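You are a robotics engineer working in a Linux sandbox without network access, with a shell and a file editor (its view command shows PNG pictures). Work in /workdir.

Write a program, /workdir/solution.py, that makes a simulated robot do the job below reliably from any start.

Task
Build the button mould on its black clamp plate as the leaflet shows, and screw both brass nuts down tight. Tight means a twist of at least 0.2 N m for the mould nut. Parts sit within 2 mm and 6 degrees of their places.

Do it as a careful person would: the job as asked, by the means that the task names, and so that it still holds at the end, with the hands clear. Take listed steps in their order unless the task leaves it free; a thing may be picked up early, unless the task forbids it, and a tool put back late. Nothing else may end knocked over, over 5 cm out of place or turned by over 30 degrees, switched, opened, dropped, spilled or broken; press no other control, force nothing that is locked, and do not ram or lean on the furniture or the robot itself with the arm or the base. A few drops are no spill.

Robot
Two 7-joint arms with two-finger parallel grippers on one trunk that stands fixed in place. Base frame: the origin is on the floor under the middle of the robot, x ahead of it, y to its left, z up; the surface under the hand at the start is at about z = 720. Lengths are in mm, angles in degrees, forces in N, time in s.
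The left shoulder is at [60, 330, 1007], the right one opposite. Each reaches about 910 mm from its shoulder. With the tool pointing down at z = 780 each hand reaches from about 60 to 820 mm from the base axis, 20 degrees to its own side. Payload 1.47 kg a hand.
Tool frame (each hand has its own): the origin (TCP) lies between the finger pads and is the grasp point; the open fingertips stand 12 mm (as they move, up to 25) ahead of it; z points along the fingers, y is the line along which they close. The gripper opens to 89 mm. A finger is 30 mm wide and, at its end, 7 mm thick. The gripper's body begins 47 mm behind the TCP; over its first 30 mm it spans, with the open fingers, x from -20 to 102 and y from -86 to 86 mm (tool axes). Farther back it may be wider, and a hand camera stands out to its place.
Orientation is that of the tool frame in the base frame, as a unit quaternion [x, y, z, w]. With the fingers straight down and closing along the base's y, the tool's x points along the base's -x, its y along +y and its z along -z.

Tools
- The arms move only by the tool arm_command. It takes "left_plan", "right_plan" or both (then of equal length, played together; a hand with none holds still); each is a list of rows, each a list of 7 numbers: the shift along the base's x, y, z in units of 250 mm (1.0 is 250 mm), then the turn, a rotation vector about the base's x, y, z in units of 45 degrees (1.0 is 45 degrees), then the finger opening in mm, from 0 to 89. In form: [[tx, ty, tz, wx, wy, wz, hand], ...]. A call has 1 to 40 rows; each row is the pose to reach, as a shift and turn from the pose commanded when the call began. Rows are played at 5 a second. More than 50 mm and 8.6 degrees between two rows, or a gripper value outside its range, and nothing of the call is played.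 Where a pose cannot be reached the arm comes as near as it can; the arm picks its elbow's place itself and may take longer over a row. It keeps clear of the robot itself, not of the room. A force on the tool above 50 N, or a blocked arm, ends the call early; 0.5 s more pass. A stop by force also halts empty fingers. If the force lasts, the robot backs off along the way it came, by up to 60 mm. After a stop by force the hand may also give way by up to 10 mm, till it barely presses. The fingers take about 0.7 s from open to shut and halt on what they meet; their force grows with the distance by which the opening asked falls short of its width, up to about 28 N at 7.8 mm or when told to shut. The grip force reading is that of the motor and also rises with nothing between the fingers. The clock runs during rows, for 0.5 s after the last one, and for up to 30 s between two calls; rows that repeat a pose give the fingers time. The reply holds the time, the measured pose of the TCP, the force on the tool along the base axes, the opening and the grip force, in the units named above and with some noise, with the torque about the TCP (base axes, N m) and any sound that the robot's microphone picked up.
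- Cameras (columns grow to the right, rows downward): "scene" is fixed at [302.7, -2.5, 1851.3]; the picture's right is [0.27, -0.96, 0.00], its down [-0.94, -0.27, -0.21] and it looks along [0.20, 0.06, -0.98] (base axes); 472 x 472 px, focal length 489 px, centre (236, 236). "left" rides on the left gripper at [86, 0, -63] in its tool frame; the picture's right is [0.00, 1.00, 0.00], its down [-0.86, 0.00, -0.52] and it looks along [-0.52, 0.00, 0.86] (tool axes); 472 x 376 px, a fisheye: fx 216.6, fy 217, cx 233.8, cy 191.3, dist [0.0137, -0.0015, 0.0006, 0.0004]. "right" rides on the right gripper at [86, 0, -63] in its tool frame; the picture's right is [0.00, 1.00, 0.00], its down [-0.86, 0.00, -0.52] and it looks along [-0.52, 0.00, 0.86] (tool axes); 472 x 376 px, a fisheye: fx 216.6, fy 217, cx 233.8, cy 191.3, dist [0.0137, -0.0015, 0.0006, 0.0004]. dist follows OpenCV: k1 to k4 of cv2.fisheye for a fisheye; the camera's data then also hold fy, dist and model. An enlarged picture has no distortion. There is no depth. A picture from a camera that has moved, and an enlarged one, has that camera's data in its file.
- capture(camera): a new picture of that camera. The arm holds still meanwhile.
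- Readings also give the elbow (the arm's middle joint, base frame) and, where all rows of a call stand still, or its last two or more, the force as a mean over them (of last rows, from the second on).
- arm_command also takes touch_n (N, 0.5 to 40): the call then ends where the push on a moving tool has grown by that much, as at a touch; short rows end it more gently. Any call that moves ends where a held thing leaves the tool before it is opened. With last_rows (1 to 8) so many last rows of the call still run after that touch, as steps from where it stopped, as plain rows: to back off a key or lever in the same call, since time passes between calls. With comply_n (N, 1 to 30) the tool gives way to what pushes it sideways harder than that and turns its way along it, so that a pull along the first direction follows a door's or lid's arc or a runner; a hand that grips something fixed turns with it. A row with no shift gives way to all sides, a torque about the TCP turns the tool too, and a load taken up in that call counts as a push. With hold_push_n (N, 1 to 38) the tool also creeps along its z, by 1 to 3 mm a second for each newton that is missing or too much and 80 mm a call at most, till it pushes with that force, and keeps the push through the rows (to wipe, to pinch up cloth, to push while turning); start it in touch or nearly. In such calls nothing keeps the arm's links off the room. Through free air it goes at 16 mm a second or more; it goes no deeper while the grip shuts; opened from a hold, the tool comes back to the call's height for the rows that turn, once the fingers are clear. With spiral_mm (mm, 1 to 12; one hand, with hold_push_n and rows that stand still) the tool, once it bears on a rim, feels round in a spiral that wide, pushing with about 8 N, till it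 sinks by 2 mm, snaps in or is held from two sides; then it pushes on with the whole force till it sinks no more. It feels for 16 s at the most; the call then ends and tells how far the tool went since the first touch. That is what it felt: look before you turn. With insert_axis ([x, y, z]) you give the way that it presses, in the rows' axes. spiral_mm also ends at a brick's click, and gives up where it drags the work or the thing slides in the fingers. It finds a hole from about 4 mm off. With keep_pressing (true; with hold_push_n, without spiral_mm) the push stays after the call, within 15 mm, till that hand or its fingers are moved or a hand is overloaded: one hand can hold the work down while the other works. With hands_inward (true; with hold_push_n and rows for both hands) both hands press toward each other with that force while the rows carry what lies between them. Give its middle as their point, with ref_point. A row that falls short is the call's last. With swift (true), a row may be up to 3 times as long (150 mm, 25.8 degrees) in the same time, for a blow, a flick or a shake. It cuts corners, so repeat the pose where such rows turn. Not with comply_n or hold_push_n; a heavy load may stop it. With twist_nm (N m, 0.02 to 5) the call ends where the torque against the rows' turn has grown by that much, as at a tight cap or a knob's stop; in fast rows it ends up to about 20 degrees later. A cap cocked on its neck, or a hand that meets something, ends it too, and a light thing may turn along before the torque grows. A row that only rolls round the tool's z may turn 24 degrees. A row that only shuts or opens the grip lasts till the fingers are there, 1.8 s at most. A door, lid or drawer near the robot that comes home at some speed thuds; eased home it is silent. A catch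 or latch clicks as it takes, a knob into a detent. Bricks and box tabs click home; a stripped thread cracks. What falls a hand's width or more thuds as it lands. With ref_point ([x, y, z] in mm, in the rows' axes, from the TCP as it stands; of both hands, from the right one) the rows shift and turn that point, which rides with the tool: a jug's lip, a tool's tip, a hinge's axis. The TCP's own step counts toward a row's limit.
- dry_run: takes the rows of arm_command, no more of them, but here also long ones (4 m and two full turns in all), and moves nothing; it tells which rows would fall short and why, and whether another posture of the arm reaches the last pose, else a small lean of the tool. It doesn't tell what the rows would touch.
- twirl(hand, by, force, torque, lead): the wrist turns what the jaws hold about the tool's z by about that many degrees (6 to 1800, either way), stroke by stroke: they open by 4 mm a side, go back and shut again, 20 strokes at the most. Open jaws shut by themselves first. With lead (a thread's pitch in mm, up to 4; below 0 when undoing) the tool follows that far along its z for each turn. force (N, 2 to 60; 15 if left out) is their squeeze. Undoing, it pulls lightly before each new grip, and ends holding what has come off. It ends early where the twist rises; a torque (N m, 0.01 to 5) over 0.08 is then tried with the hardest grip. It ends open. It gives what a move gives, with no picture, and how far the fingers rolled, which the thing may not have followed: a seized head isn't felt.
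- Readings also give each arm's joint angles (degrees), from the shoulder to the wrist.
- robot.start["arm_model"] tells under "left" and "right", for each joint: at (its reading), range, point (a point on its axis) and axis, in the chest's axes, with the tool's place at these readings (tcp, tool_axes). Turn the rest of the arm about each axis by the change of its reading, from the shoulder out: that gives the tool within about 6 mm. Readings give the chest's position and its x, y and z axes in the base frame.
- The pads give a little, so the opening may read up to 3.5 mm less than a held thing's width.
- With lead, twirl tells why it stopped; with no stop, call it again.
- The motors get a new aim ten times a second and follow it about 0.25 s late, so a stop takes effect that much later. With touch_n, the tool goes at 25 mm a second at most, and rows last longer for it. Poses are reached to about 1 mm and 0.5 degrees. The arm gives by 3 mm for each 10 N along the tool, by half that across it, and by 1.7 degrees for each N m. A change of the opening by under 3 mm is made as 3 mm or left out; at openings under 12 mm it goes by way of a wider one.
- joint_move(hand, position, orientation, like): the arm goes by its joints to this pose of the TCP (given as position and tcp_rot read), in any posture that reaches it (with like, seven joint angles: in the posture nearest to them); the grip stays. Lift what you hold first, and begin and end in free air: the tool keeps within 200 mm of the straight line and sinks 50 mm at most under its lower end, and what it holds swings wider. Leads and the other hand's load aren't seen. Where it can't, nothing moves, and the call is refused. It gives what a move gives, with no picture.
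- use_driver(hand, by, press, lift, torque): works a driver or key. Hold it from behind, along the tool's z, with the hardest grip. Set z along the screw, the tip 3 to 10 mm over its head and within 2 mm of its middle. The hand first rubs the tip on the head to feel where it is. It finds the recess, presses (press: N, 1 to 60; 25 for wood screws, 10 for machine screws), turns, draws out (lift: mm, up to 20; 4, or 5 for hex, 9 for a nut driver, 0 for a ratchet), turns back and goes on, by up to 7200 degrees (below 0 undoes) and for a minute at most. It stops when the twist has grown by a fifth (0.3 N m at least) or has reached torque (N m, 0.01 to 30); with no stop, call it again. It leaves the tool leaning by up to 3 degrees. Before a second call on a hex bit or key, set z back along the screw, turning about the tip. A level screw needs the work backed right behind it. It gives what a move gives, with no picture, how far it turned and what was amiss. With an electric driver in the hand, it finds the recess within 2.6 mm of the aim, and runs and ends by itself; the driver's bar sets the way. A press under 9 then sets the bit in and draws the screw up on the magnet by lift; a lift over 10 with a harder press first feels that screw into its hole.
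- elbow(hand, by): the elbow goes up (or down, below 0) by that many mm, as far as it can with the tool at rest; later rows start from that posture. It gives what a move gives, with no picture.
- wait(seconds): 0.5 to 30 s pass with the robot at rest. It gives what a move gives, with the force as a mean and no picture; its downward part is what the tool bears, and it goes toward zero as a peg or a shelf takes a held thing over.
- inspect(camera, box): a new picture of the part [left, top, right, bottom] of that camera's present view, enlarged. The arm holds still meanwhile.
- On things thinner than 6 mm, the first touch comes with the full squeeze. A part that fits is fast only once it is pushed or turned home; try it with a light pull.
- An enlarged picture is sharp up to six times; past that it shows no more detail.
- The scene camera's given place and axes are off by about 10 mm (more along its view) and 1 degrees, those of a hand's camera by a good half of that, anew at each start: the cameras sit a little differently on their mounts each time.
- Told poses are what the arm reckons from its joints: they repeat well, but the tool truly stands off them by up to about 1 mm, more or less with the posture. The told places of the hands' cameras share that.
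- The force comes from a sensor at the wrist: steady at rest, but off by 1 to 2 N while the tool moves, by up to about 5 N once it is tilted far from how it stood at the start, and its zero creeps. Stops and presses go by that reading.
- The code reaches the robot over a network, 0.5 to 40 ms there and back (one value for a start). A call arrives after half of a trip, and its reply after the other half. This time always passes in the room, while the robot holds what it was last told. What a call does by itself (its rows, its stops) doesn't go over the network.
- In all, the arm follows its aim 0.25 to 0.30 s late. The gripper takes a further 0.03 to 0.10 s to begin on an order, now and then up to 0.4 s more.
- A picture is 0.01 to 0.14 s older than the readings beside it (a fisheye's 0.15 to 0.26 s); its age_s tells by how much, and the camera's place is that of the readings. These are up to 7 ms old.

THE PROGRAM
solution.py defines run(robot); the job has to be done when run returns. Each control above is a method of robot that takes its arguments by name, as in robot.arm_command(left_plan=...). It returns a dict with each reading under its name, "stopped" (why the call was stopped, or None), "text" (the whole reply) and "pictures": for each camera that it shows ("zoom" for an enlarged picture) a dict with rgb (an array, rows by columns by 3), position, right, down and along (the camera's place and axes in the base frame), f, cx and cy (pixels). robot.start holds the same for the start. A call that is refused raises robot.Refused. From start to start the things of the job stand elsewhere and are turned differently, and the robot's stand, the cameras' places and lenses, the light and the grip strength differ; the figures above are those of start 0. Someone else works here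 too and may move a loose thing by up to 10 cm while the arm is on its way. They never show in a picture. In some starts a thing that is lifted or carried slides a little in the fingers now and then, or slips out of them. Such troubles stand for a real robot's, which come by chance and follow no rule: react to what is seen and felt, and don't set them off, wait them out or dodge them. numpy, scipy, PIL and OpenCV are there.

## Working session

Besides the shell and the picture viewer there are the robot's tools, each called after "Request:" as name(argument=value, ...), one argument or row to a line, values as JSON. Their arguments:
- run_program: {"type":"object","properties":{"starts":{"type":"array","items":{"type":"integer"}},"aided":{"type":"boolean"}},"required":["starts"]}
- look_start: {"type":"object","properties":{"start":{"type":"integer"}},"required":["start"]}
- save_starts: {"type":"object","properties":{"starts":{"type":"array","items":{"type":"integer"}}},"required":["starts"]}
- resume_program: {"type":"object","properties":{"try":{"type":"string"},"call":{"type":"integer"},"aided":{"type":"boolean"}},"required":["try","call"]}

Start 0 reads:
clock: 0.0
left_position: [361.8, 150.6, 1100.0]
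left_tcp_rot: [-0.001, 1.0, 0.001, -0.001]
left_force: [0.0, 0.0, 0.0]
left_moment: [0.0, 0.0, 0.0]
left_opening: 89.0
left_gripper_force: 0.1
left_joint angles: [62.7, -27.1, -24.0, 118.2, -10.7, 87.0, -138.2]
left_elbow: [36.9, 419.9, 1289.9]
right_position: [382.1, -86.5, 1109.3]
right_tcp_rot: [0.0, 1.0, 0.0, 0.0]
right_force: [0.0, 0.0, 0.0]
right_moment: [0.0, 0.0, 0.0]
right_opening: 89.0
right_gripper_force: 0.0
right_joint angles: [47.2, -14.1, -8.6, 108.1, -2.1, 85.8, -140.9]
right_elbow: [52.0, -351.0, 1304.2]
chest position: [-0.2, -0.1, 1007.2]
chest axes: [[1.0, 0.0, 0.0], [0.0, 1.0, 0.0], [0.0, 0.0, 1.0]]
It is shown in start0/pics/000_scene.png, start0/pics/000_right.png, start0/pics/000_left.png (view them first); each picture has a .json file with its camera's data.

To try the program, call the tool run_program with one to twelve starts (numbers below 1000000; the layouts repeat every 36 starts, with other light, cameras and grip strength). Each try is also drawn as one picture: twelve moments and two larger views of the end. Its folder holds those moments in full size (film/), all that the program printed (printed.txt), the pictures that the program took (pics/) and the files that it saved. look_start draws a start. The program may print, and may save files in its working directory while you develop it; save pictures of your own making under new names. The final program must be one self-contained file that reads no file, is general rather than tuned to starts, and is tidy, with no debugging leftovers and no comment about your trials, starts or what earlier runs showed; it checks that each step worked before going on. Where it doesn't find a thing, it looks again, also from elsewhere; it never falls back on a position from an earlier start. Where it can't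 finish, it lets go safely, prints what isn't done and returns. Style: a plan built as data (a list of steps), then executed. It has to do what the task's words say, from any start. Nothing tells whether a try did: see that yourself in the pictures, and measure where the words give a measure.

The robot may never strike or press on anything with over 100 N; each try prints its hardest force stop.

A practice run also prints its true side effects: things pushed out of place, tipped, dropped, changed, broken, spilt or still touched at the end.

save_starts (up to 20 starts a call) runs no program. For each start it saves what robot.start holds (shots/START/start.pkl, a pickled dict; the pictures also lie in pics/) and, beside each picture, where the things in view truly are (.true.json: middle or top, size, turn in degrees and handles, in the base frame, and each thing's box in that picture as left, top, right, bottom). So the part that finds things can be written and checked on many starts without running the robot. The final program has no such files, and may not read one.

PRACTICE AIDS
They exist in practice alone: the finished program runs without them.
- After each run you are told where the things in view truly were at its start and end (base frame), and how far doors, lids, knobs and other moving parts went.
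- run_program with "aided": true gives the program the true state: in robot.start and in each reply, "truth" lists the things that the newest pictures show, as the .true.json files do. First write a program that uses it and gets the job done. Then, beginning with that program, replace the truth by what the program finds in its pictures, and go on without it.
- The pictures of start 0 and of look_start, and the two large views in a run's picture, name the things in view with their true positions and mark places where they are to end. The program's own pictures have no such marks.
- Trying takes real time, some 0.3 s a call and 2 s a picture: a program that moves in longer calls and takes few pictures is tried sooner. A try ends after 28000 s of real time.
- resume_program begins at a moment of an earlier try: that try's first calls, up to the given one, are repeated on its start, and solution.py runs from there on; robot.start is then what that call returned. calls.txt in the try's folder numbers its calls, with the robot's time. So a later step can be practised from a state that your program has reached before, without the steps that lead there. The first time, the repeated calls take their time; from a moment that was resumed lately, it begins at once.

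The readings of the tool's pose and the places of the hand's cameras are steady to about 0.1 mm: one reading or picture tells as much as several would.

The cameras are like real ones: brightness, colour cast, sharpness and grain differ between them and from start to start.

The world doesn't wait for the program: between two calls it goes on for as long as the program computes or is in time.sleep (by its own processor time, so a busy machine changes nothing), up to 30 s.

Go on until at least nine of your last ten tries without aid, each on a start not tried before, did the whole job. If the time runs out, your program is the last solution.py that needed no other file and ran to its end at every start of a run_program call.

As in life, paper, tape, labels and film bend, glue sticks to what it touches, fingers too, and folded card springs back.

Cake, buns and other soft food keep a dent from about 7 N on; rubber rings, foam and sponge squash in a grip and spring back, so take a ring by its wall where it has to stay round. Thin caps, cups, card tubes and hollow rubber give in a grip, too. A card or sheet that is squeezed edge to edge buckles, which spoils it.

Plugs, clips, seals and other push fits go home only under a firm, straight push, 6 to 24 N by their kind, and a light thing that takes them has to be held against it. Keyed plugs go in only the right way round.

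```bash
cd /workdir; ls -laR . | head -60; cat start0/pics/*.json; nproc; free -g; python3 -c "import numpy, scipy, cv2, PIL, sys; print(sys.version, numpy.__version__, scipy.__version__, cv2.__version__, PIL.__version__)"
```

```text
.:
total 16
drwxr-xr-x  4 agent agent 4096 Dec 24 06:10 .
drwxr-xr-x 22 root  root  4096 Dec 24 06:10 ..
drwxr-xr-x  2 agent agent 4096 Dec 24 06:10 pics
drwxr-xr-x  3 agent agent 4096 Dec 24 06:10 start0

./pics:
total 8
drwxr-xr-x 2 agent agent 4096 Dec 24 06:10 .
drwxr-xr-x 4 agent agent 4096 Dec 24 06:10 ..

./start0:
total 12
drwxr-xr-x 3 agent agent 4096 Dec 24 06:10 .
drwxr-xr-x 4 agent agent 4096 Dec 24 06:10 ..
drwxr-xr-x 2 agent agent 4096 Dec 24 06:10 pics

./start0/pics:
total 896
drwxr-xr-x 2 agent agent   4096 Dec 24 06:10 .
drwxr-xr-x 3 agent agent   4096 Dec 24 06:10 ..
-rw-r--r-- 1 agent agent    266 Jan  1  1970 000_left.json
-rw-r--r-- 1 agent agent 275828 Jan  1  1970 000_left.png
-rw-r--r-- 1 agent agent    271 Jan  1  1970 000_right.json
-rw-r--r-- 1 agent agent 277358 Jan  1  1970 000_right.png
-rw-r--r-- 1 agent agent    194 Jan  1  1970 000_scene.json
-rw-r--r-- 1 agent agent 335935 Jan  1  1970 000_scene.png
{"position": [275.8, 150.7, 1163.5], "right": [-0.0, 1.0, 0.0003], "down": [0.8561, -0.0001, 0.5169], "along": [0.5169, 0.0002, -0.8561], "f": 216.6, "cx": 233.8, "cy": 191.3, "fy": 217.0, "dist": [0.0137, -0.0015, 0.0006, 0.0004], "model": "fisheye", "age_s": 0.22}{"position": [295.8, -85.8, 1172.9], "right": [0.0011, 1.0, -0.0015], "down": [0.8551, -0.0001, 0.5184], "along": [0.5184, -0.0018, -0.8551], "f": 216.6, "cx": 233.8, "cy": 191.3, "fy": 217.0, "dist": [0.0137, -0.0015, 0.0006, 0.0004], "model": "fisheye", "age_s": 0.208}{"position": [302.7, -2.5, 1851.3], "right": [0.2728, -0.9621, 0.0], "down": [-0.9416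, -0.267, -0.2051], "along": [0.1973, 0.0559, -0.9787], "f": 489.1, "cx": 236.0, "cy": 236.0, "age_s": 0.048}2
               total        used        free      shared  buff/cache   available
Mem:               3           0           3           0           0           3
Swap:              0           0           0
3.13.15 (main, Aug  5 2026, 12:25:43) [GCC 15.3.0] 2.3.5 1.16.1 4.12.0 12.3.0
```

View /workdir/start0/pics/000_scene.png

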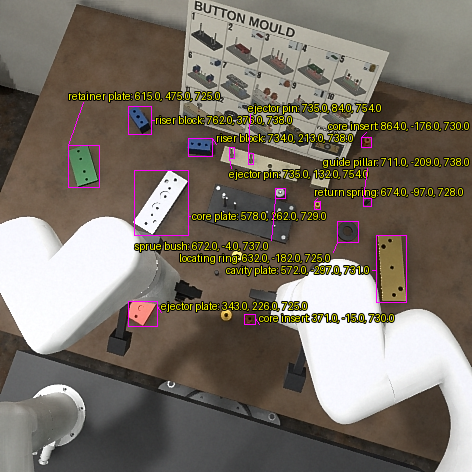

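View /workdir/start0/pics/000_right.png

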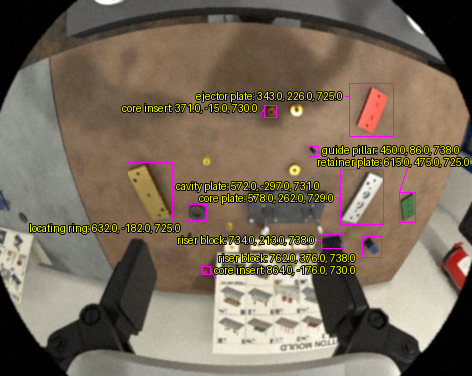

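View /workdir/start0/pics/000_left.png

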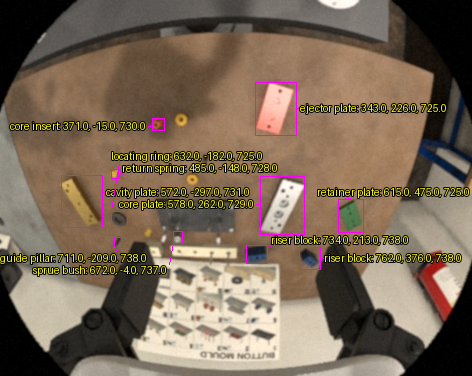

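Request:
save_starts(
  starts=[0,1,2,3,4,5,6,7,8,9,10,11,12,13,14,15,16,17],
)

```text
shots/0: start.pkl, pics/000_scene.true.json, pics/000_right.true.json, pics/000_left.true.json
shots/1: start.pkl, pics/000_scene.true.json, pics/000_right.true.json, pics/000_left.true.json
shots/2: start.pkl, pics/000_scene.true.json, pics/000_right.true.json, pics/000_left.true.json
shots/3: start.pkl, pics/000_scene.true.json, pics/000_right.true.json, pics/000_left.true.json
shots/4: start.pkl, pics/000_scene.true.json, pics/000_right.true.json, pics/000_left.true.json
shots/5: start.pkl, pics/000_scene.true.json, pics/000_right.true.json, pics/000_left.true.json
shots/6: start.pkl, pics/000_scene.true.json, pics/000_right.true.json, pics/000_left.true.json
shots/7: start.pkl, pics/000_scene.true.json, pics/000_right.true.json, pics/000_left.true.json
shots/8: start.pkl, pics/000_scene.true.json, pics/000_right.true.json, pics/000_left.true.json
shots/9: start.pkl, pics/000_scene.true.json, pics/000_right.true.json, pics/000_left.true.json
shots/10: start.pkl, pics/000_scene.true.json, pics/000_right.true.json, pics/000_left.true.json
shots/11: start.pkl, pics/000_scene.true.json, pics/000_right.true.json, pics/000_left.true.json
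shots/12: start.pkl, pics/000_scene.true.json, pics/000_right.true.json, pics/000_left.true.json
shots/13: start.pkl, pics/000_scene.true.json, pics/000_right.true.json, pics/000_left.true.json
shots/14: start.pkl, pics/000_scene.true.json, pics/000_right.true.json, pics/000_left.true.json
shots/15: start.pkl, pics/000_scene.true.json, pics/000_right.true.json, pics/000_left.true.json
shots/16: start.pkl, pics/000_scene.true.json, pics/000_right.true.json, pics/000_left.true.json
shots/17: start.pkl, pics/000_scene.true.json, pics/000_right.true.json, pics/000_left.true.json
```

```bash
cd /workdir; cat > solution.py <<'EOF'
import numpy as np
from PIL import Image
def run(robot):
    print(robot.start.keys())
    for k,v in robot.start.items():
        if k!='pictures': print(k, v)
    print([m for m in dir(robot) if not m.startswith('_')])
    for box in ([175,0,400,170],[180,0,290,110],[280,20,400,140],[175,60,290,170],[260,80,380,200],[190,140,340,260]):
        r=robot.inspect(camera='scene',box=box)
        print(r['text'])
        print({k:(v if k!='rgb' else v.shape) for k,v in r['pictures']['zoom'].items()})
EOF
```

```text
(no output)
```

Request:
run_program(
  starts=[0],
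  aided=true,
)

```text
start 0: the program ran to its end; ended at 0 s after 6 calls; force stops 0; side effects: none; picture: runs/002_start0/film.png
truly, at the start (base frame, mm): ejector plate middle [343.0, 226.0, 725.0], turned -14.0 degrees; retainer plate middle [615.0, 475.0, 725.0], turned -145.0 degrees; core plate middle [578.0, 262.0, 729.0], turned 164.0 degrees; cavity plate middle [572.0, -297.0, 731.0], turned -164.0 degrees; riser block middle [762.0, 376.0, 738.0], turned 140.0 degrees; ejector pin middle [735.0, 132.0, 754.0], turned -90.0 degrees; return spring middle [674.0, -97.0, 728.0], turned -150.0 degrees; core insert middle [371.0, -15.0, 730.0], turned -139.0 degrees; guide pillar middle [711.0, -209.0, 738.0], turned -102.0 degrees; riser block middle [734.0, 213.0, 738.0], turned -170.0 degrees; ejector pin middle [735.0, 84.0, 754.0], turned -90.0 degrees; return spring middle [485.0, -148.0, 728.0], turned -48.0 degrees; core insert middle [864.0, -176.0, 730.0], turned 170.0 degrees; guide pillar middle [450.0, 86.0, 738.0], turned 80.0 degrees; sprue bush middle [672.0, -4.0, 737.0], turned 141.0 degrees; locating ring middle [632.0, -182.0, 725.0], turned -56.0 degrees
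truly, at the end (base frame, mm): ejector plate middle [343.0, 226.0, 725.0], turned -14.0 degrees; retainer plate middle [615.0, 475.0, 725.0], turned -145.0 degrees; core plate middle [578.0, 262.0, 729.0], turned 164.0 degrees; cavity plate middle [572.0, -297.0, 731.0], turned -164.0 degrees; riser block middle [762.0, 376.0, 738.0], turned 140.0 degrees; ejector pin middle [735.0, 132.0, 754.0], turned -90.0 degrees; return spring middle [674.0, -97.0, 728.0], turned -150.0 degrees; core insert middle [371.0, -15.0, 730.0], turned -139.0 degrees; guide pillar middle [711.0, -209.0, 738.0], turned -102.0 degrees; riser block middle [734.0, 213.0, 738.0], turned -170.0 degrees; ejector pin middle [735.0, 84.0, 754.0], turned -90.0 degrees; return spring middle [485.0, -148.0, 728.0], turned -48.0 degrees; core insert middle [864.0, -176.0, 730.0], turned 170.0 degrees; guide pillar middle [450.0, 86.0, 738.0], turned 80.0 degrees; sprue bush middle [672.0, -4.0, 737.0], turned 141.0 degrees; locating ring middle [632.0, -182.0, 725.0], turned -56.0 degrees
range': [[-175.0, 175.0], [-116.0, 118.0], [-175.0, 175.0], [-3.0, 181.0], [-175.0, 175.0], [-95.0, 178.0], [-175.0, 175.0]], 'point': [[60.0, -330.0, 0.0], [60.0, -330.0, 0.0], [11.6, -382.2, 284.2], [51.6, -350.6, 296.8], [323.1, -134.2, 349.1], [323.1, -134.2, 349.1], [382.2, -86.4, 252.1]], 'axis': [[0.0, 0.0, 1.0], [-0.7338, 0.6793, 0.0], [-0.1651, -0.1783, 0.97], [-0.6272, 0.778, 0.0363], [0.7748, 0.628, -0.0729], [-0.6297, 0.7769, -0.0005], [0.0002, -0.0005, -1.0]], 'slides': [False, False, False, False, False, False, False], 'tcp': [382.2, -86.5, 102.3], 'tool_axes': [[-1.0, 0.0005, -0.0002], [0.0005, 1.0, -0.0005], [0.0002, -0.0005, -1.0]]}}
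['Refused', 'start']
2.10 times; it has an f, cx and cy of its own
{'position': array([ 302.7,   -2.5, 1851.3]), 'right': array([ 0.2728, -0.9621,  0.    ]), 'down': array([-0.9416, -0.267 , -0.2051]), 'along': array([ 0.1973,  0.0559, -0.9787]), 'f': 1026.1, 'cx': 128.0, 'cy': 495.1, 'age_s': 0.031, 'rgb': (472, 472, 3)}
4.29 times; it has an f, cx and cy of its own
{'position': array([ 302.7,   -2.5, 1851.3]), 'right': array([ 0.2728, -0.9621,  0.    ]), 'down': array([-0.9416, -0.267 , -0.2051]), 'along': array([ 0.1973,  0.0559, -0.9787]), 'f': 2098.8, 'cx': 240.3, 'cy': 1012.7, 'age_s': 0.041, 'rgb': (472, 472, 3)}
3.93 times; it has an f, cx and cy of its own
{'position': array([ 302.7,   -2.5, 1851.3]), 'right': array([ 0.2728, -0.9621,  0.    ]), 'down': array([-0.9416, -0.267 , -0.2051]), 'along': array([ 0.1973,  0.0559, -0.9787]), 'f': 1923.9, 'cx': -173.1, 'cy': 849.6, 'age_s': 0.051, 'rgb': (472, 472, 3)}
4.10 times; it has an f, cx and cy of its own
{'position': array([ 302.7,   -2.5, 1851.3]), 'right': array([ 0.2728, -0.9621,  0.    ]), 'down': array([-0.9416, -0.267 , -0.2051]), 'along': array([ 0.1973,  0.0559, -0.9787]), 'f': 2007.6, 'cx': 250.4, 'cy': 732.6, 'age_s': 0.028, 'rgb': (472, 472, 3)}
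3.93 times; it has an f, cx and cy of its own
{'position': array([ 302.7,   -2.5, 1851.3]), 'right': array([ 0.2728, -0.9621,  0.    ]), 'down': array([-0.9416, -0.267 , -0.2051]), 'along': array([ 0.1973,  0.0559, -0.9787]), 'f': 1923.9, 'cx': -94.4, 'cy': 613.6, 'age_s': 0.024, 'rgb': (472, 472, 3)}
3.15 times; it has an f, cx and cy of its own
{'position': array([ 302.7,   -2.5, 1851.3]), 'right': array([ 0.2728, -0.9621,  0.    ]), 'down': array([-0.9416, -0.267 , -0.2051]), 'along': array([ 0.1973,  0.0559, -0.9787]), 'f': 1539.1, 'cx': 144.7, 'cy': 349.3, 'age_s': 0.034, 'rgb': (472, 472, 3)}
```

```bash
cd /workdir; ls -R runs/002_start0; cat runs/002_start0/printed.txt | head -c 9000; echo; cat shots/0/pics/000_scene.true.json; cat runs/002_start0/calls.txt
```

```text
runs/002_start0:
calls.txt
film
film.png
pics
printed.txt
solution.py

runs/002_start0/film:
00_0s.png
01_0s.png
02_0s.png
03_0s.png
04_0s.png
05_0s.png
06_0s.png
07_0s.png
08_0s.png
09_0s.png
10_0s.png
11_0s.png

runs/002_start0/pics:
000_left.json
000_left.png
000_right.json
000_right.png
000_scene.json
000_scene.png
001_zoom.json
001_zoom.png
002_zoom.json
002_zoom.png
003_zoom.json
003_zoom.png
004_zoom.json
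004_zoom.png
005_zoom.json
005_zoom.png
006_zoom.json
006_zoom.png
dict_keys(['stopped', 'text', 'clock', 'left_position', 'left_tcp_rot', 'left_force', 'left_moment', 'left_opening', 'left_gripper_force', 'left_joint angles', 'left_elbow', 'right_position', 'right_tcp_rot', 'right_force', 'right_moment', 'right_opening', 'right_gripper_force', 'right_joint angles', 'right_elbow', 'chest position', 'chest axes', 'truth', 'pictures', 'arm_model'])
stopped None
text clock: 0.0
left_position: [361.8, 150.6, 1100.0]
left_tcp_rot: [-0.001, 1.0, 0.001, -0.001]
left_force: [0.0, 0.0, 0.0]
left_moment: [0.0, 0.0, 0.0]
left_opening: 89.0
left_gripper_force: 0.1
left_joint angles: [62.7, -27.1, -24.0, 118.2, -10.7, 87.0, -138.2]
left_elbow: [36.9, 419.9, 1289.9]
right_position: [382.1, -86.5, 1109.3]
right_tcp_rot: [0.0, 1.0, 0.0, 0.0]
right_force: [0.0, 0.0, 0.0]
right_moment: [0.0, 0.0, 0.0]
right_opening: 89.0
right_gripper_force: 0.0
right_joint angles: [47.2, -14.1, -8.6, 108.1, -2.1, 85.8, -140.9]
right_elbow: [52.0, -351.0, 1304.2]
chest position: [-0.2, -0.1, 1007.2]
chest axes: [[1.0, 0.0, 0.0], [0.0, 1.0, 0.0], [0.0, 0.0, 1.0]]
clock 0.0
left_position [361.8, 150.6, 1100.0]
left_tcp_rot [-0.001, 1.0, 0.001, -0.001]
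left_force [0.0, 0.0, 0.0]
left_moment [0.0, 0.0, 0.0]
left_opening 89.0
left_gripper_force 0.1
left_joint angles [62.7, -27.1, -24.0, 118.2, -10.7, 87.0, -138.2]
left_elbow [36.9, 419.9, 1289.9]
right_position [382.1, -86.5, 1109.3]
right_tcp_rot [0.0, 1.0, 0.0, 0.0]
right_force [0.0, 0.0, 0.0]
right_moment [0.0, 0.0, 0.0]
right_opening 89.0
right_gripper_force 0.0
right_joint angles [47.2, -14.1, -8.6, 108.1, -2.1, 85.8, -140.9]
right_elbow [52.0, -351.0, 1304.2]
chest position [-0.2, -0.1, 1007.2]
chest axes [[1.0, 0.0, 0.0], [0.0, 1.0, 0.0], [0.0, 0.0, 1.0]]
truth [{'name': 'ejector plate', 'centre': [343.0, 226.0, 725.0], 'size': [96.0, 50.0, 10.0], 'yaw': -14.0, 'tilt': 0, 'foot_top_z': [720.0, 730.0]}, {'name': 'retainer plate', 'centre': [615.0, 475.0, 725.0], 'size': [96.0, 50.0, 10.0], 'yaw': -145.0, 'tilt': 0, 'foot_top_z': [720.0, 730.0]}, {'name': 'core plate', 'centre': [578.0, 262.0, 729.0], 'size': [152.0, 54.0, 18.0], 'yaw': 164.0, 'tilt': 0, 'foot_top_z': [720.0, 738.0]}, {'name': 'cavity plate', 'centre': [572.0, -297.0, 731.0], 'size': [152.0, 54.0, 22.0], 'yaw': -164.0, 'tilt': 0, 'foot_top_z': [720.0, 742.0]}, {'name': 'riser block', 'centre': [762.0, 376.0, 738.0], 'size': [26.0, 54.0, 36.0], 'yaw': 140.0, 'tilt': 0, 'foot_top_z': [720.0, 756.0]}, {'name': 'ejector pin', 'centre': [735.0, 132.0, 754.0], 'size': [12.0, 12.0, 60.0], 'yaw': -90.0, 'tilt': 0, 'foot_top_z': [724.0, 783.0]}, {'name': 'return spring', 'centre': [674.0, -97.0, 728.0], 'size': [14.0, 14.0, 16.0], 'yaw': -150.0, 'tilt': 0, 'foot_top_z': [720.0, 736.0]}, {'name': 'core insert', 'centre': [371.0, -15.0, 730.0], 'size': [24.0, 24.0, 20.0], 'yaw': -139.0, 'tilt': 0, 'foot_top_z': [720.0, 740.0]}, {'name': 'guide pillar', 'centre': [711.0, -209.0, 738.0], 'size': [10.0, 10.0, 36.0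], 'yaw': -102.0, 'tilt': 0, 'foot_top_z': [720.0, 756.0]}, {'name': 'riser block', 'centre': [734.0, 213.0, 738.0], 'size': [26.0, 54.0, 36.0], 'yaw': -170.0, 'tilt': 0, 'foot_top_z': [720.0, 756.0]}, {'name': 'ejector pin', 'centre': [735.0, 84.0, 754.0], 'size': [12.0, 12.0, 60.0], 'yaw': -90.0, 'tilt': 0, 'foot_top_z': [724.0, 783.0]}, {'name': 'return spring', 'centre': [485.0, -148.0, 728.0], 'size': [14.0, 14.0, 16.0], 'yaw': -48.0, 'tilt': 0, 'foot_top_z': [720.0, 736.0]}, {'name': 'core insert', 'centre': [864.0, -176.0, 730.0], 'size': [24.0, 24.0, 20.0], 'yaw': 170.0, 'tilt': 0, 'foot_top_z': [720.0, 740.0]}, {'name': 'guide pillar', 'centre': [450.0, 86.0, 738.0], 'size': [10.0, 10.0, 36.0], 'yaw': 80.0, 'tilt': 0, 'foot_top_z': [720.0, 756.0]}, {'name': 'sprue bush', 'centre': [672.0, -4.0, 737.0], 'size': [22.0, 22.0, 34.0], 'yaw': 141.0, 'tilt': 0, 'foot_top_z': [720.0, 754.0]}, {'name': 'locating ring', 'centre': [632.0, -182.0, 725.0], 'size': [48.0, 48.0, 10.0], 'yaw': -56.0, 'tilt': 0, 'foot_top_z': [720.0, 730.0]}]
arm_model {'left': {'at': [62.72, -27.11, -23.97, 118.24, -10.68, 86.97, -138.23], 'range': [[-175.0, 175.0], [-116.0, 118.0], [-175.0, 175.0], [-3.0, 181.0], [-175.0, 175.0], [-95.0, 178.0], [-175.0, 175.0]], 'point': [[60.0, 330.0, 0.0], [60.0, 330.0, 0.0], [-1.2, 448.6, 260.8], [37.3, 420.5, 282.7], [305.3, 200.9, 340.1], [305.3, 200.9, 340.1], [361.9, 150.4, 242.9]], 'axis': [[0.0, 0.0, -1.0], [0.8888, 0.4584, 0.0], [0.2088, -0.4049, -0.8902], [0.6463, 0.7403, -0.1851], [-0.7454, 0.6644, 0.0545], [0.6654, 0.7465, -0.0001], [0.0013, -0.001, 1.0]], 'slides': [False, False, False, False, False, False, False], 'tcp': [361.7, 150.5, 93.1], 'tool_axes': [[-1.0, -0.0009, 0.0013], [-0.0009, 1.0, 0.001], [-0.0013, 0.001, -1.0]]}, 'right': {'at':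 [47.21, -14.06, -8.59, 108.09, -2.12, 85.83, -140.95], 'range': [[-175.0, 175.0], [-116.0, 118.0], [-175.0, 175.0], [-3.0, 181.0], [-175.0, 175.0], [-95.0, 178.0], [-175.0, 175.0]], 'point': [[60.0, -330.0, 0.0], [60.0, -330.0, 0.0], [11.6, -382.2, 284.2], [51.6, -350.6, 296.8], [323.1, -134.2, 349.1], [323.1, -134.2, 349.1], [382.2, -86.4, 252.1]], 'axis': [[0.0, 0.0, 1.0], [-0.7338, 0.6793, 0.0], [-0.1651, -0.1783, 0.97], [-0.6272, 0.778, 0.0363], [0.7748, 0.628, -0.0729], [-0.6297, 0.7769, -0.0005], [0.0002, -0.0005, -1.0]], 'slides': [False, False, False, False, False, False, False], 'tcp': [382.2, -86.5, 102.3], 'tool_axes': [[-1.0, 0.0005, -0.0002], [0.0005, 1.0, -0.0005], [0.0002, -0.0005, -1.0]]}}
['Refused', 'start']
2.10 times; it has an f, cx and cy of its own
{'position': array([ 302.7,   -2.5, 1851.3]), 'right': array([ 0.2728, -0.9621,  0.    ]), 'down': array([-0.9416, -0.267 , -0.2051]), 'along': array([ 0.1973,  0.0559, -0.9787]), 'f': 1026.1, 'cx': 128.0, 'cy': 495.1, 'age_s': 0.031, 'rgb': (472, 472, 3)}
4.29 times; it has an f, cx and cy of its own
{'position': array([ 302.7,   -2.5, 1851.3]), 'right': array([ 0.2728, -0.9621,  0.    ]), 'down': array([-0.9416, -0.267 , -0.2051]), 'along': array([ 0.1973,  0.0559, -0.9787]), 'f': 2098.8, 'cx': 240.3, 'cy': 1012.7, 'age_s': 0.041, 'rgb': (472, 472, 3)}
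3.93 times; it has an f, cx and cy of its own
{'position': array([ 302.7,   -2.5, 1851.3]), 'right': array([ 0.2728, -0.9621,  0.    ]), 'down': array([-0.9416, -0.267 , -0.2051]), 'along': array([ 0.1973,  0.0559, -0.9787]), 'f': 1923.9, 'cx': -173.1, 'cy': 849.6, 'age_s': 0.051, 'rgb': (472, 472, 3)}
4.10 times; it has an f, cx and cy of its own
{'position': array([ 302.7,   -2.5, 1851.3]), 'right': array([ 0.2728, -0.9621,  0.    ]), 'down': array([-0.9416, -0.267 , -0.2051]), 'along': array([ 0.1973,  0.0559, -0.9787]), 'f': 2007.6, 'cx': 250.4, 'cy': 732.6, 'age_s': 0.028, 'rgb': (472, 472, 3)}
3.93 times; it has an f, cx and cy of its own
{'position': array([ 302.7,   -2.5, 1851.3]), 'right': array([ 0.2728, -0.9621,  0.    ]), 'down': array([-0.9416, -0.267 , -0.2051]), 'along': array([ 0.1973,  0.0559, -0.9787]), 'f': 1923.9, 'cx': -94.4, 'cy': 613.6, 'age_s': 0.024, 'rgb': (472, 472, 3)}
3.15 times; it has an f, cx and cy of its own
{'position': array([ 302.7,   -2.5, 1851.3]), 'right': array([ 0.2728, -0.9621,  0.    ]), 'down': array([-0.9416, -0.267 , -0.2051]), 'along': array([ 0.1973,  0.0559, -0.9787]), 'f': 1539.1, 'cx': 144.7, 'cy': 349.3, 'age_s': 0.034, 'rgb': (472, 472, 3)}

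{"time_s": 0.0, "things": [{"name": "ejector plate", "centre": [343.0, 226.0, 725.0], "size": [96.0, 50.0, 10.0], "yaw": -14.0, "tilt": 0, "foot_top_z": [720.0, 730.0], "box": [128, 301, 157, 326]}, {"name": "retainer plate", "centre": [615.0, 475.0, 725.0], "size": [96.0, 50.0, 10.0], "yaw": -145.0, "tilt": 0, "foot_top_z": [720.0, 730.0], "box": [68, 145, 99, 187]}, {"name": "core plate", "centre": [578.0, 262.0, 729.0], "size": [152.0, 54.0, 18.0], "yaw": 164.0, "tilt": 0, "foot_top_z": [720.0, 738.0], "box": [134, 170, 188, 235]}, {"name": "cavity plate", "centre": [572.0, -297.0, 731.0], "size": [152.0, 54.0, 22.0], "yaw": -164.0, "tilt": 0, "foot_top_z": [720.0, 742.0], "box": [376, 235, 406, 302]}, {"name": "riser block", "centre": [762.0, 376.0, 738.0], "size": [26.0, 54.0, 36.0], "yaw": 140.0, "tilt": 0, "foot_top_z": [720.0, 756.0], "box": [128, 106, 151, 134]}, {"name": "ejector pin", "centre": [735.0, 132.0, 754.0], "size": [12.0, 12.0, 60.0], "yaw": -90.0, "tilt": 0, "foot_top_z": [724.0, 783.0], "box": [229, 147, 234, 158]}, {"name": "return spring", "centre": [674.0, -97.0, 728.0], "size": [14.0, 14.0, 16.0], "yaw": -150.0, "tilt": 0, "foot_top_z": [720.0, 736.0], "box": [314, 201, 320, 209]}, {"name": "core insert", "centre": [371.0, -15.0, 730.0], "size": [24.0, 24.0, 20.0], "yaw": -139.0, "tilt": 0, "foot_top_z": [720.0, 740.0], "box": [244, 314, 255, 324]}, {"name": "guide pillar", "centre": [711.0, -209.0, 738.0], "size": [10.0, 10.0, 36.0], "yaw": -102.0, "tilt": 0, "foot_top_z": [720.0, 756.0], "box": [363, 198, 371, 206]}, {"name": "riser block", "centre": [734.0, 213.0, 738.0], "size": [26.0, 54.0, 36.0], "yaw": -170.0, "tilt": 0, "foot_top_z": [720.0, 756.0], "box": [188, 138, 212, 156]}, {"name": "ejector pin", "centre": [735.0, 84.0, 754.0], "size":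 [12.0, 12.0, 60.0], "yaw": -90.0, "tilt": 0, "foot_top_z": [724.0, 783.0], "box": [248, 153, 253, 164]}, {"name": "return spring", "centre": [485.0, -148.0, 728.0], "size": [14.0, 14.0, 16.0], "yaw": -48.0, "tilt": 0, "foot_top_z": [720.0, 736.0]}, {"name": "core insert", "centre": [864.0, -176.0, 730.0], "size": [24.0, 24.0, 20.0], "yaw": 170.0, "tilt": 0, "foot_top_z": [720.0, 740.0], "box": [361, 137, 371, 147]}, {"name": "guide pillar", "centre": [450.0, 86.0, 738.0], "size": [10.0, 10.0, 36.0], "yaw": 80.0, "tilt": 0, "foot_top_z": [720.0, 756.0]}, {"name": "sprue bush", "centre": [672.0, -4.0, 737.0], "size": [22.0, 22.0, 34.0], "yaw": 141.0, "tilt": 0, "foot_top_z": [720.0, 754.0], "box": [275, 188, 285, 198]}, {"name": "locating ring", "centre": [632.0, -182.0, 725.0], "size": [48.0, 48.0, 10.0], "yaw": -56.0, "tilt": 0, "foot_top_z": [720.0, 730.0], "box": [337, 221, 358, 242]}]}1 0.1 s inspect
2 0.1 s inspect
3 0.1 s inspect
4 0.1 s inspect
5 0.1 s inspect
6 0.1 s inspect
```

View /workdir/runs/002_start0/pics/001_zoom.png

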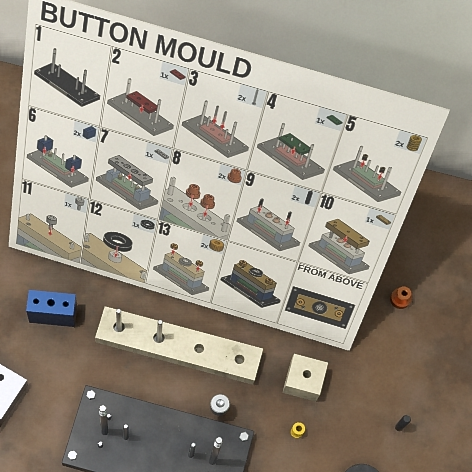

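View /workdir/runs/002_start0/pics/002_zoom.png

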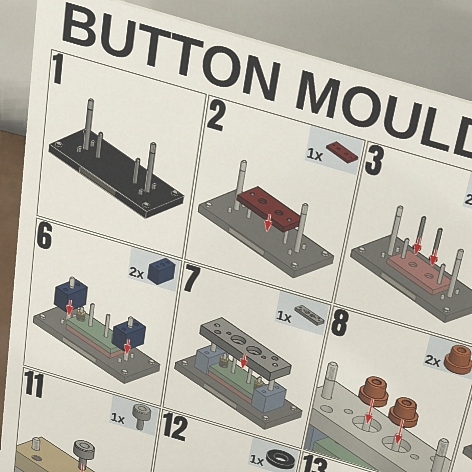

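View /workdir/runs/002_start0/pics/006_zoom.png

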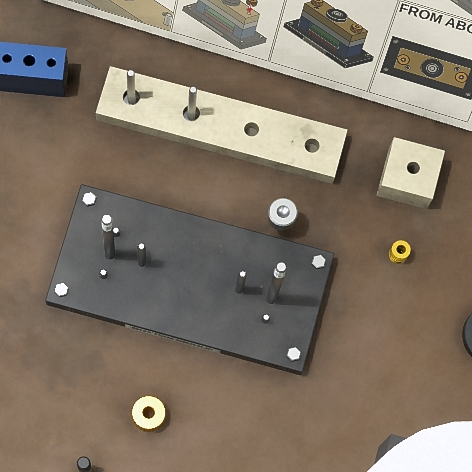

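View /workdir/runs/002_start0/film.png

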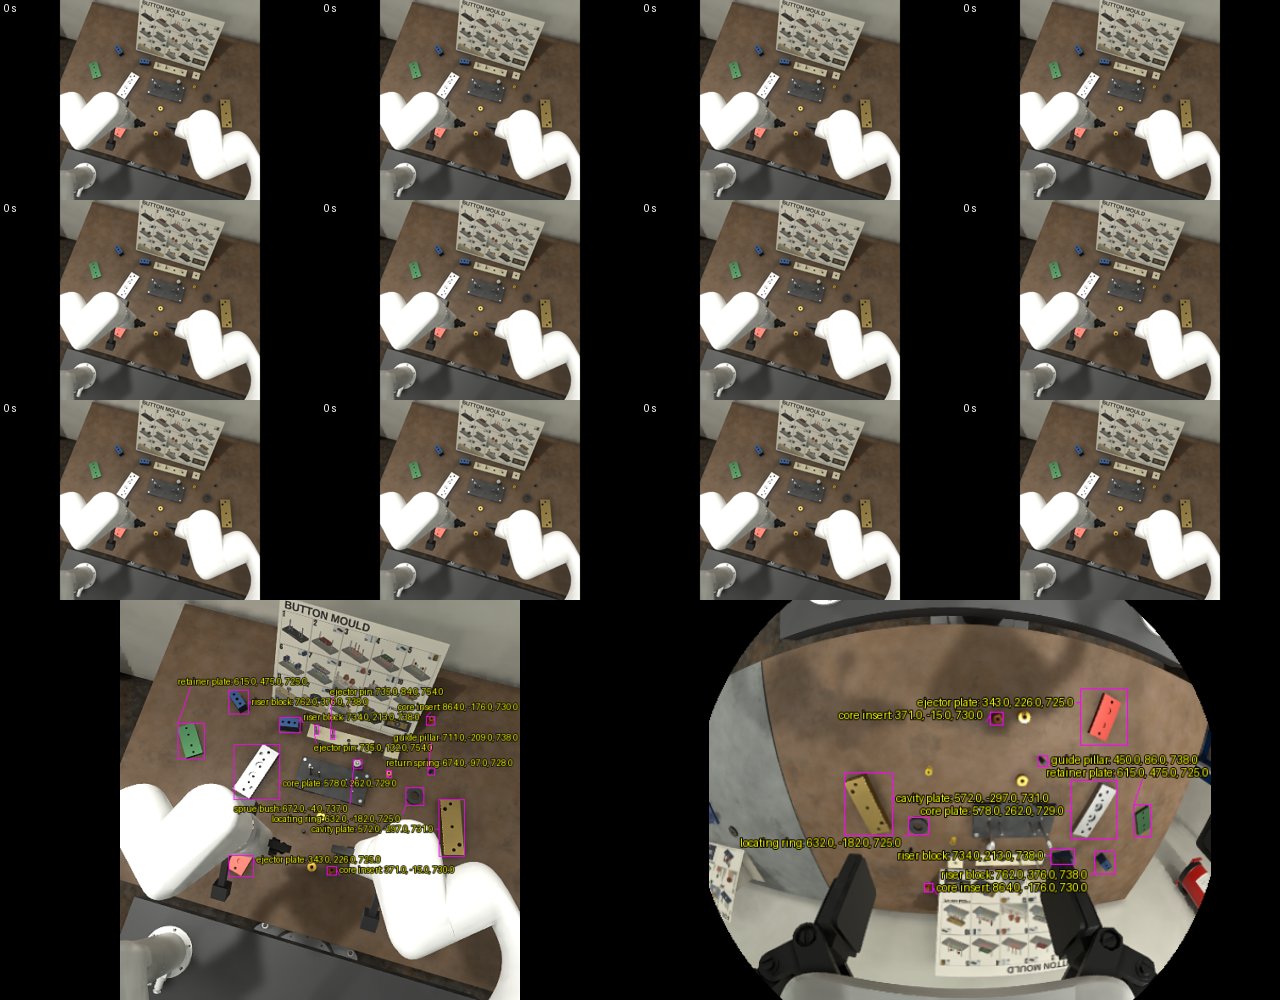

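```bash
cd /workdir; cat > solution.py <<'EOF'
import numpy as np
from PIL import Image
def run(robot):
    # panel centres in the 2.1x zoom
    cs=[(68,75),(145,95),(222,112),(298,130),(378,150),(58,150),(132,168),(205,185),(275,205),(350,222),(48,220),(118,238),(187,255),(255,272),(325,295)]
    ims=[]
    for (u,v) in cs:
        x=175+u/2.098; y=v/2.098
        r=robot.inspect(camera='scene',box=[x-27,y-27,x+27,y+27])
        ims.append(r['pictures']['zoom']['rgb'])
        print(r['text'], ims[-1].shape)
    for k in range(0,15,4):
        g=ims[k:k+4]
        while len(g)<4: g.append(np.zeros_like(ims[0]))
        Image.fromarray(np.vstack([np.hstack(g[:2]),np.hstack(g[2:])])).save(f'leaf{k}.png')
EOF
```

```text
(no output)
```

Request:
run_program(
  starts=[0],
  aided=true,
)

```text
start 0: the program ran to its end; ended at 0 s after 15 calls; force stops 0; side effects: none; picture: runs/003_start0/film.png
truly, at the start (base frame, mm): ejector plate middle [343.0, 226.0, 725.0], turned -14.0 degrees; retainer plate middle [615.0, 475.0, 725.0], turned -145.0 degrees; core plate middle [578.0, 262.0, 729.0], turned 164.0 degrees; cavity plate middle [572.0, -297.0, 731.0], turned -164.0 degrees; riser block middle [762.0, 376.0, 738.0], turned 140.0 degrees; ejector pin middle [735.0, 132.0, 754.0], turned -90.0 degrees; return spring middle [674.0, -97.0, 728.0], turned -150.0 degrees; core insert middle [371.0, -15.0, 730.0], turned -139.0 degrees; guide pillar middle [711.0, -209.0, 738.0], turned -102.0 degrees; riser block middle [734.0, 213.0, 738.0], turned -170.0 degrees; ejector pin middle [735.0, 84.0, 754.0], turned -90.0 degrees; return spring middle [485.0, -148.0, 728.0], turned -48.0 degrees; core insert middle [864.0, -176.0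, 730.0], turned 170.0 degrees; guide pillar middle [450.0, 86.0, 738.0], turned 80.0 degrees; sprue bush middle [672.0, -4.0, 737.0], turned 141.0 degrees; locating ring middle [632.0, -182.0, 725.0], turned -56.0 degrees
truly, at the end (base frame, mm): ejector plate middle [343.0, 226.0, 725.0], turned -14.0 degrees; retainer plate middle [615.0, 475.0, 725.0], turned -145.0 degrees; core plate middle [578.0, 262.0, 729.0], turned 164.0 degrees; cavity plate middle [572.0, -297.0, 731.0], turned -164.0 degrees; riser block middle [762.0, 376.0, 738.0], turned 140.0 degrees; ejector pin middle [735.0, 132.0, 754.0], turned -90.0 degrees; return spring middle [674.0, -97.0, 728.0], turned -150.0 degrees; core insert middle [371.0, -15.0, 730.0], turned -139.0 degrees; guide pillar middle [711.0, -209.0, 738.0], turned -102.0 degrees; riser block middle [734.0, 213.0, 738.0], turned -170.0 degrees; ejector pin middle [735.0, 84.0, 754.0], turned -90.0 degrees; return spring middle [485.0, -148.0, 728.0], turned -48.0 degrees; core insert middle [864.0, -176.0, 730.0], turned 170.0 degrees; guide pillar middle [450.0, 86.0, 738.0], turned 80.0 degrees; sprue bush middle [672.0, -4.0, 737.0], turned 141.0 degrees; locating ring middle [632.0, -182.0, 725.0], turned -56.0 degrees
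8.74 times; it has an f, cx and cy of its own (472, 472, 3)
8.74 times; it has an f, cx and cy of its own (472, 472, 3)
8.74 times; it has an f, cx and cy of its own (472, 472, 3)
8.74 times; it has an f, cx and cy of its own (472, 472, 3)
8.74 times; it has an f, cx and cy of its own (472, 472, 3)
8.74 times; it has an f, cx and cy of its own (472, 472, 3)
8.74 times; it has an f, cx and cy of its own (472, 472, 3)
8.74 times; it has an f, cx and cy of its own (472, 472, 3)
8.74 times; it has an f, cx and cy of its own (472, 472, 3)
8.74 times; it has an f, cx and cy of its own (472, 472, 3)
8.74 times; it has an f, cx and cy of its own (472, 472, 3)
8.74 times; it has an f, cx and cy of its own (472, 472, 3)
8.74 times; it has an f, cx and cy of its own (472, 472, 3)
8.74 times; it has an f, cx and cy of its own (472, 472, 3)
8.74 times; it has an f, cx and cy of its own (472, 472, 3)
```

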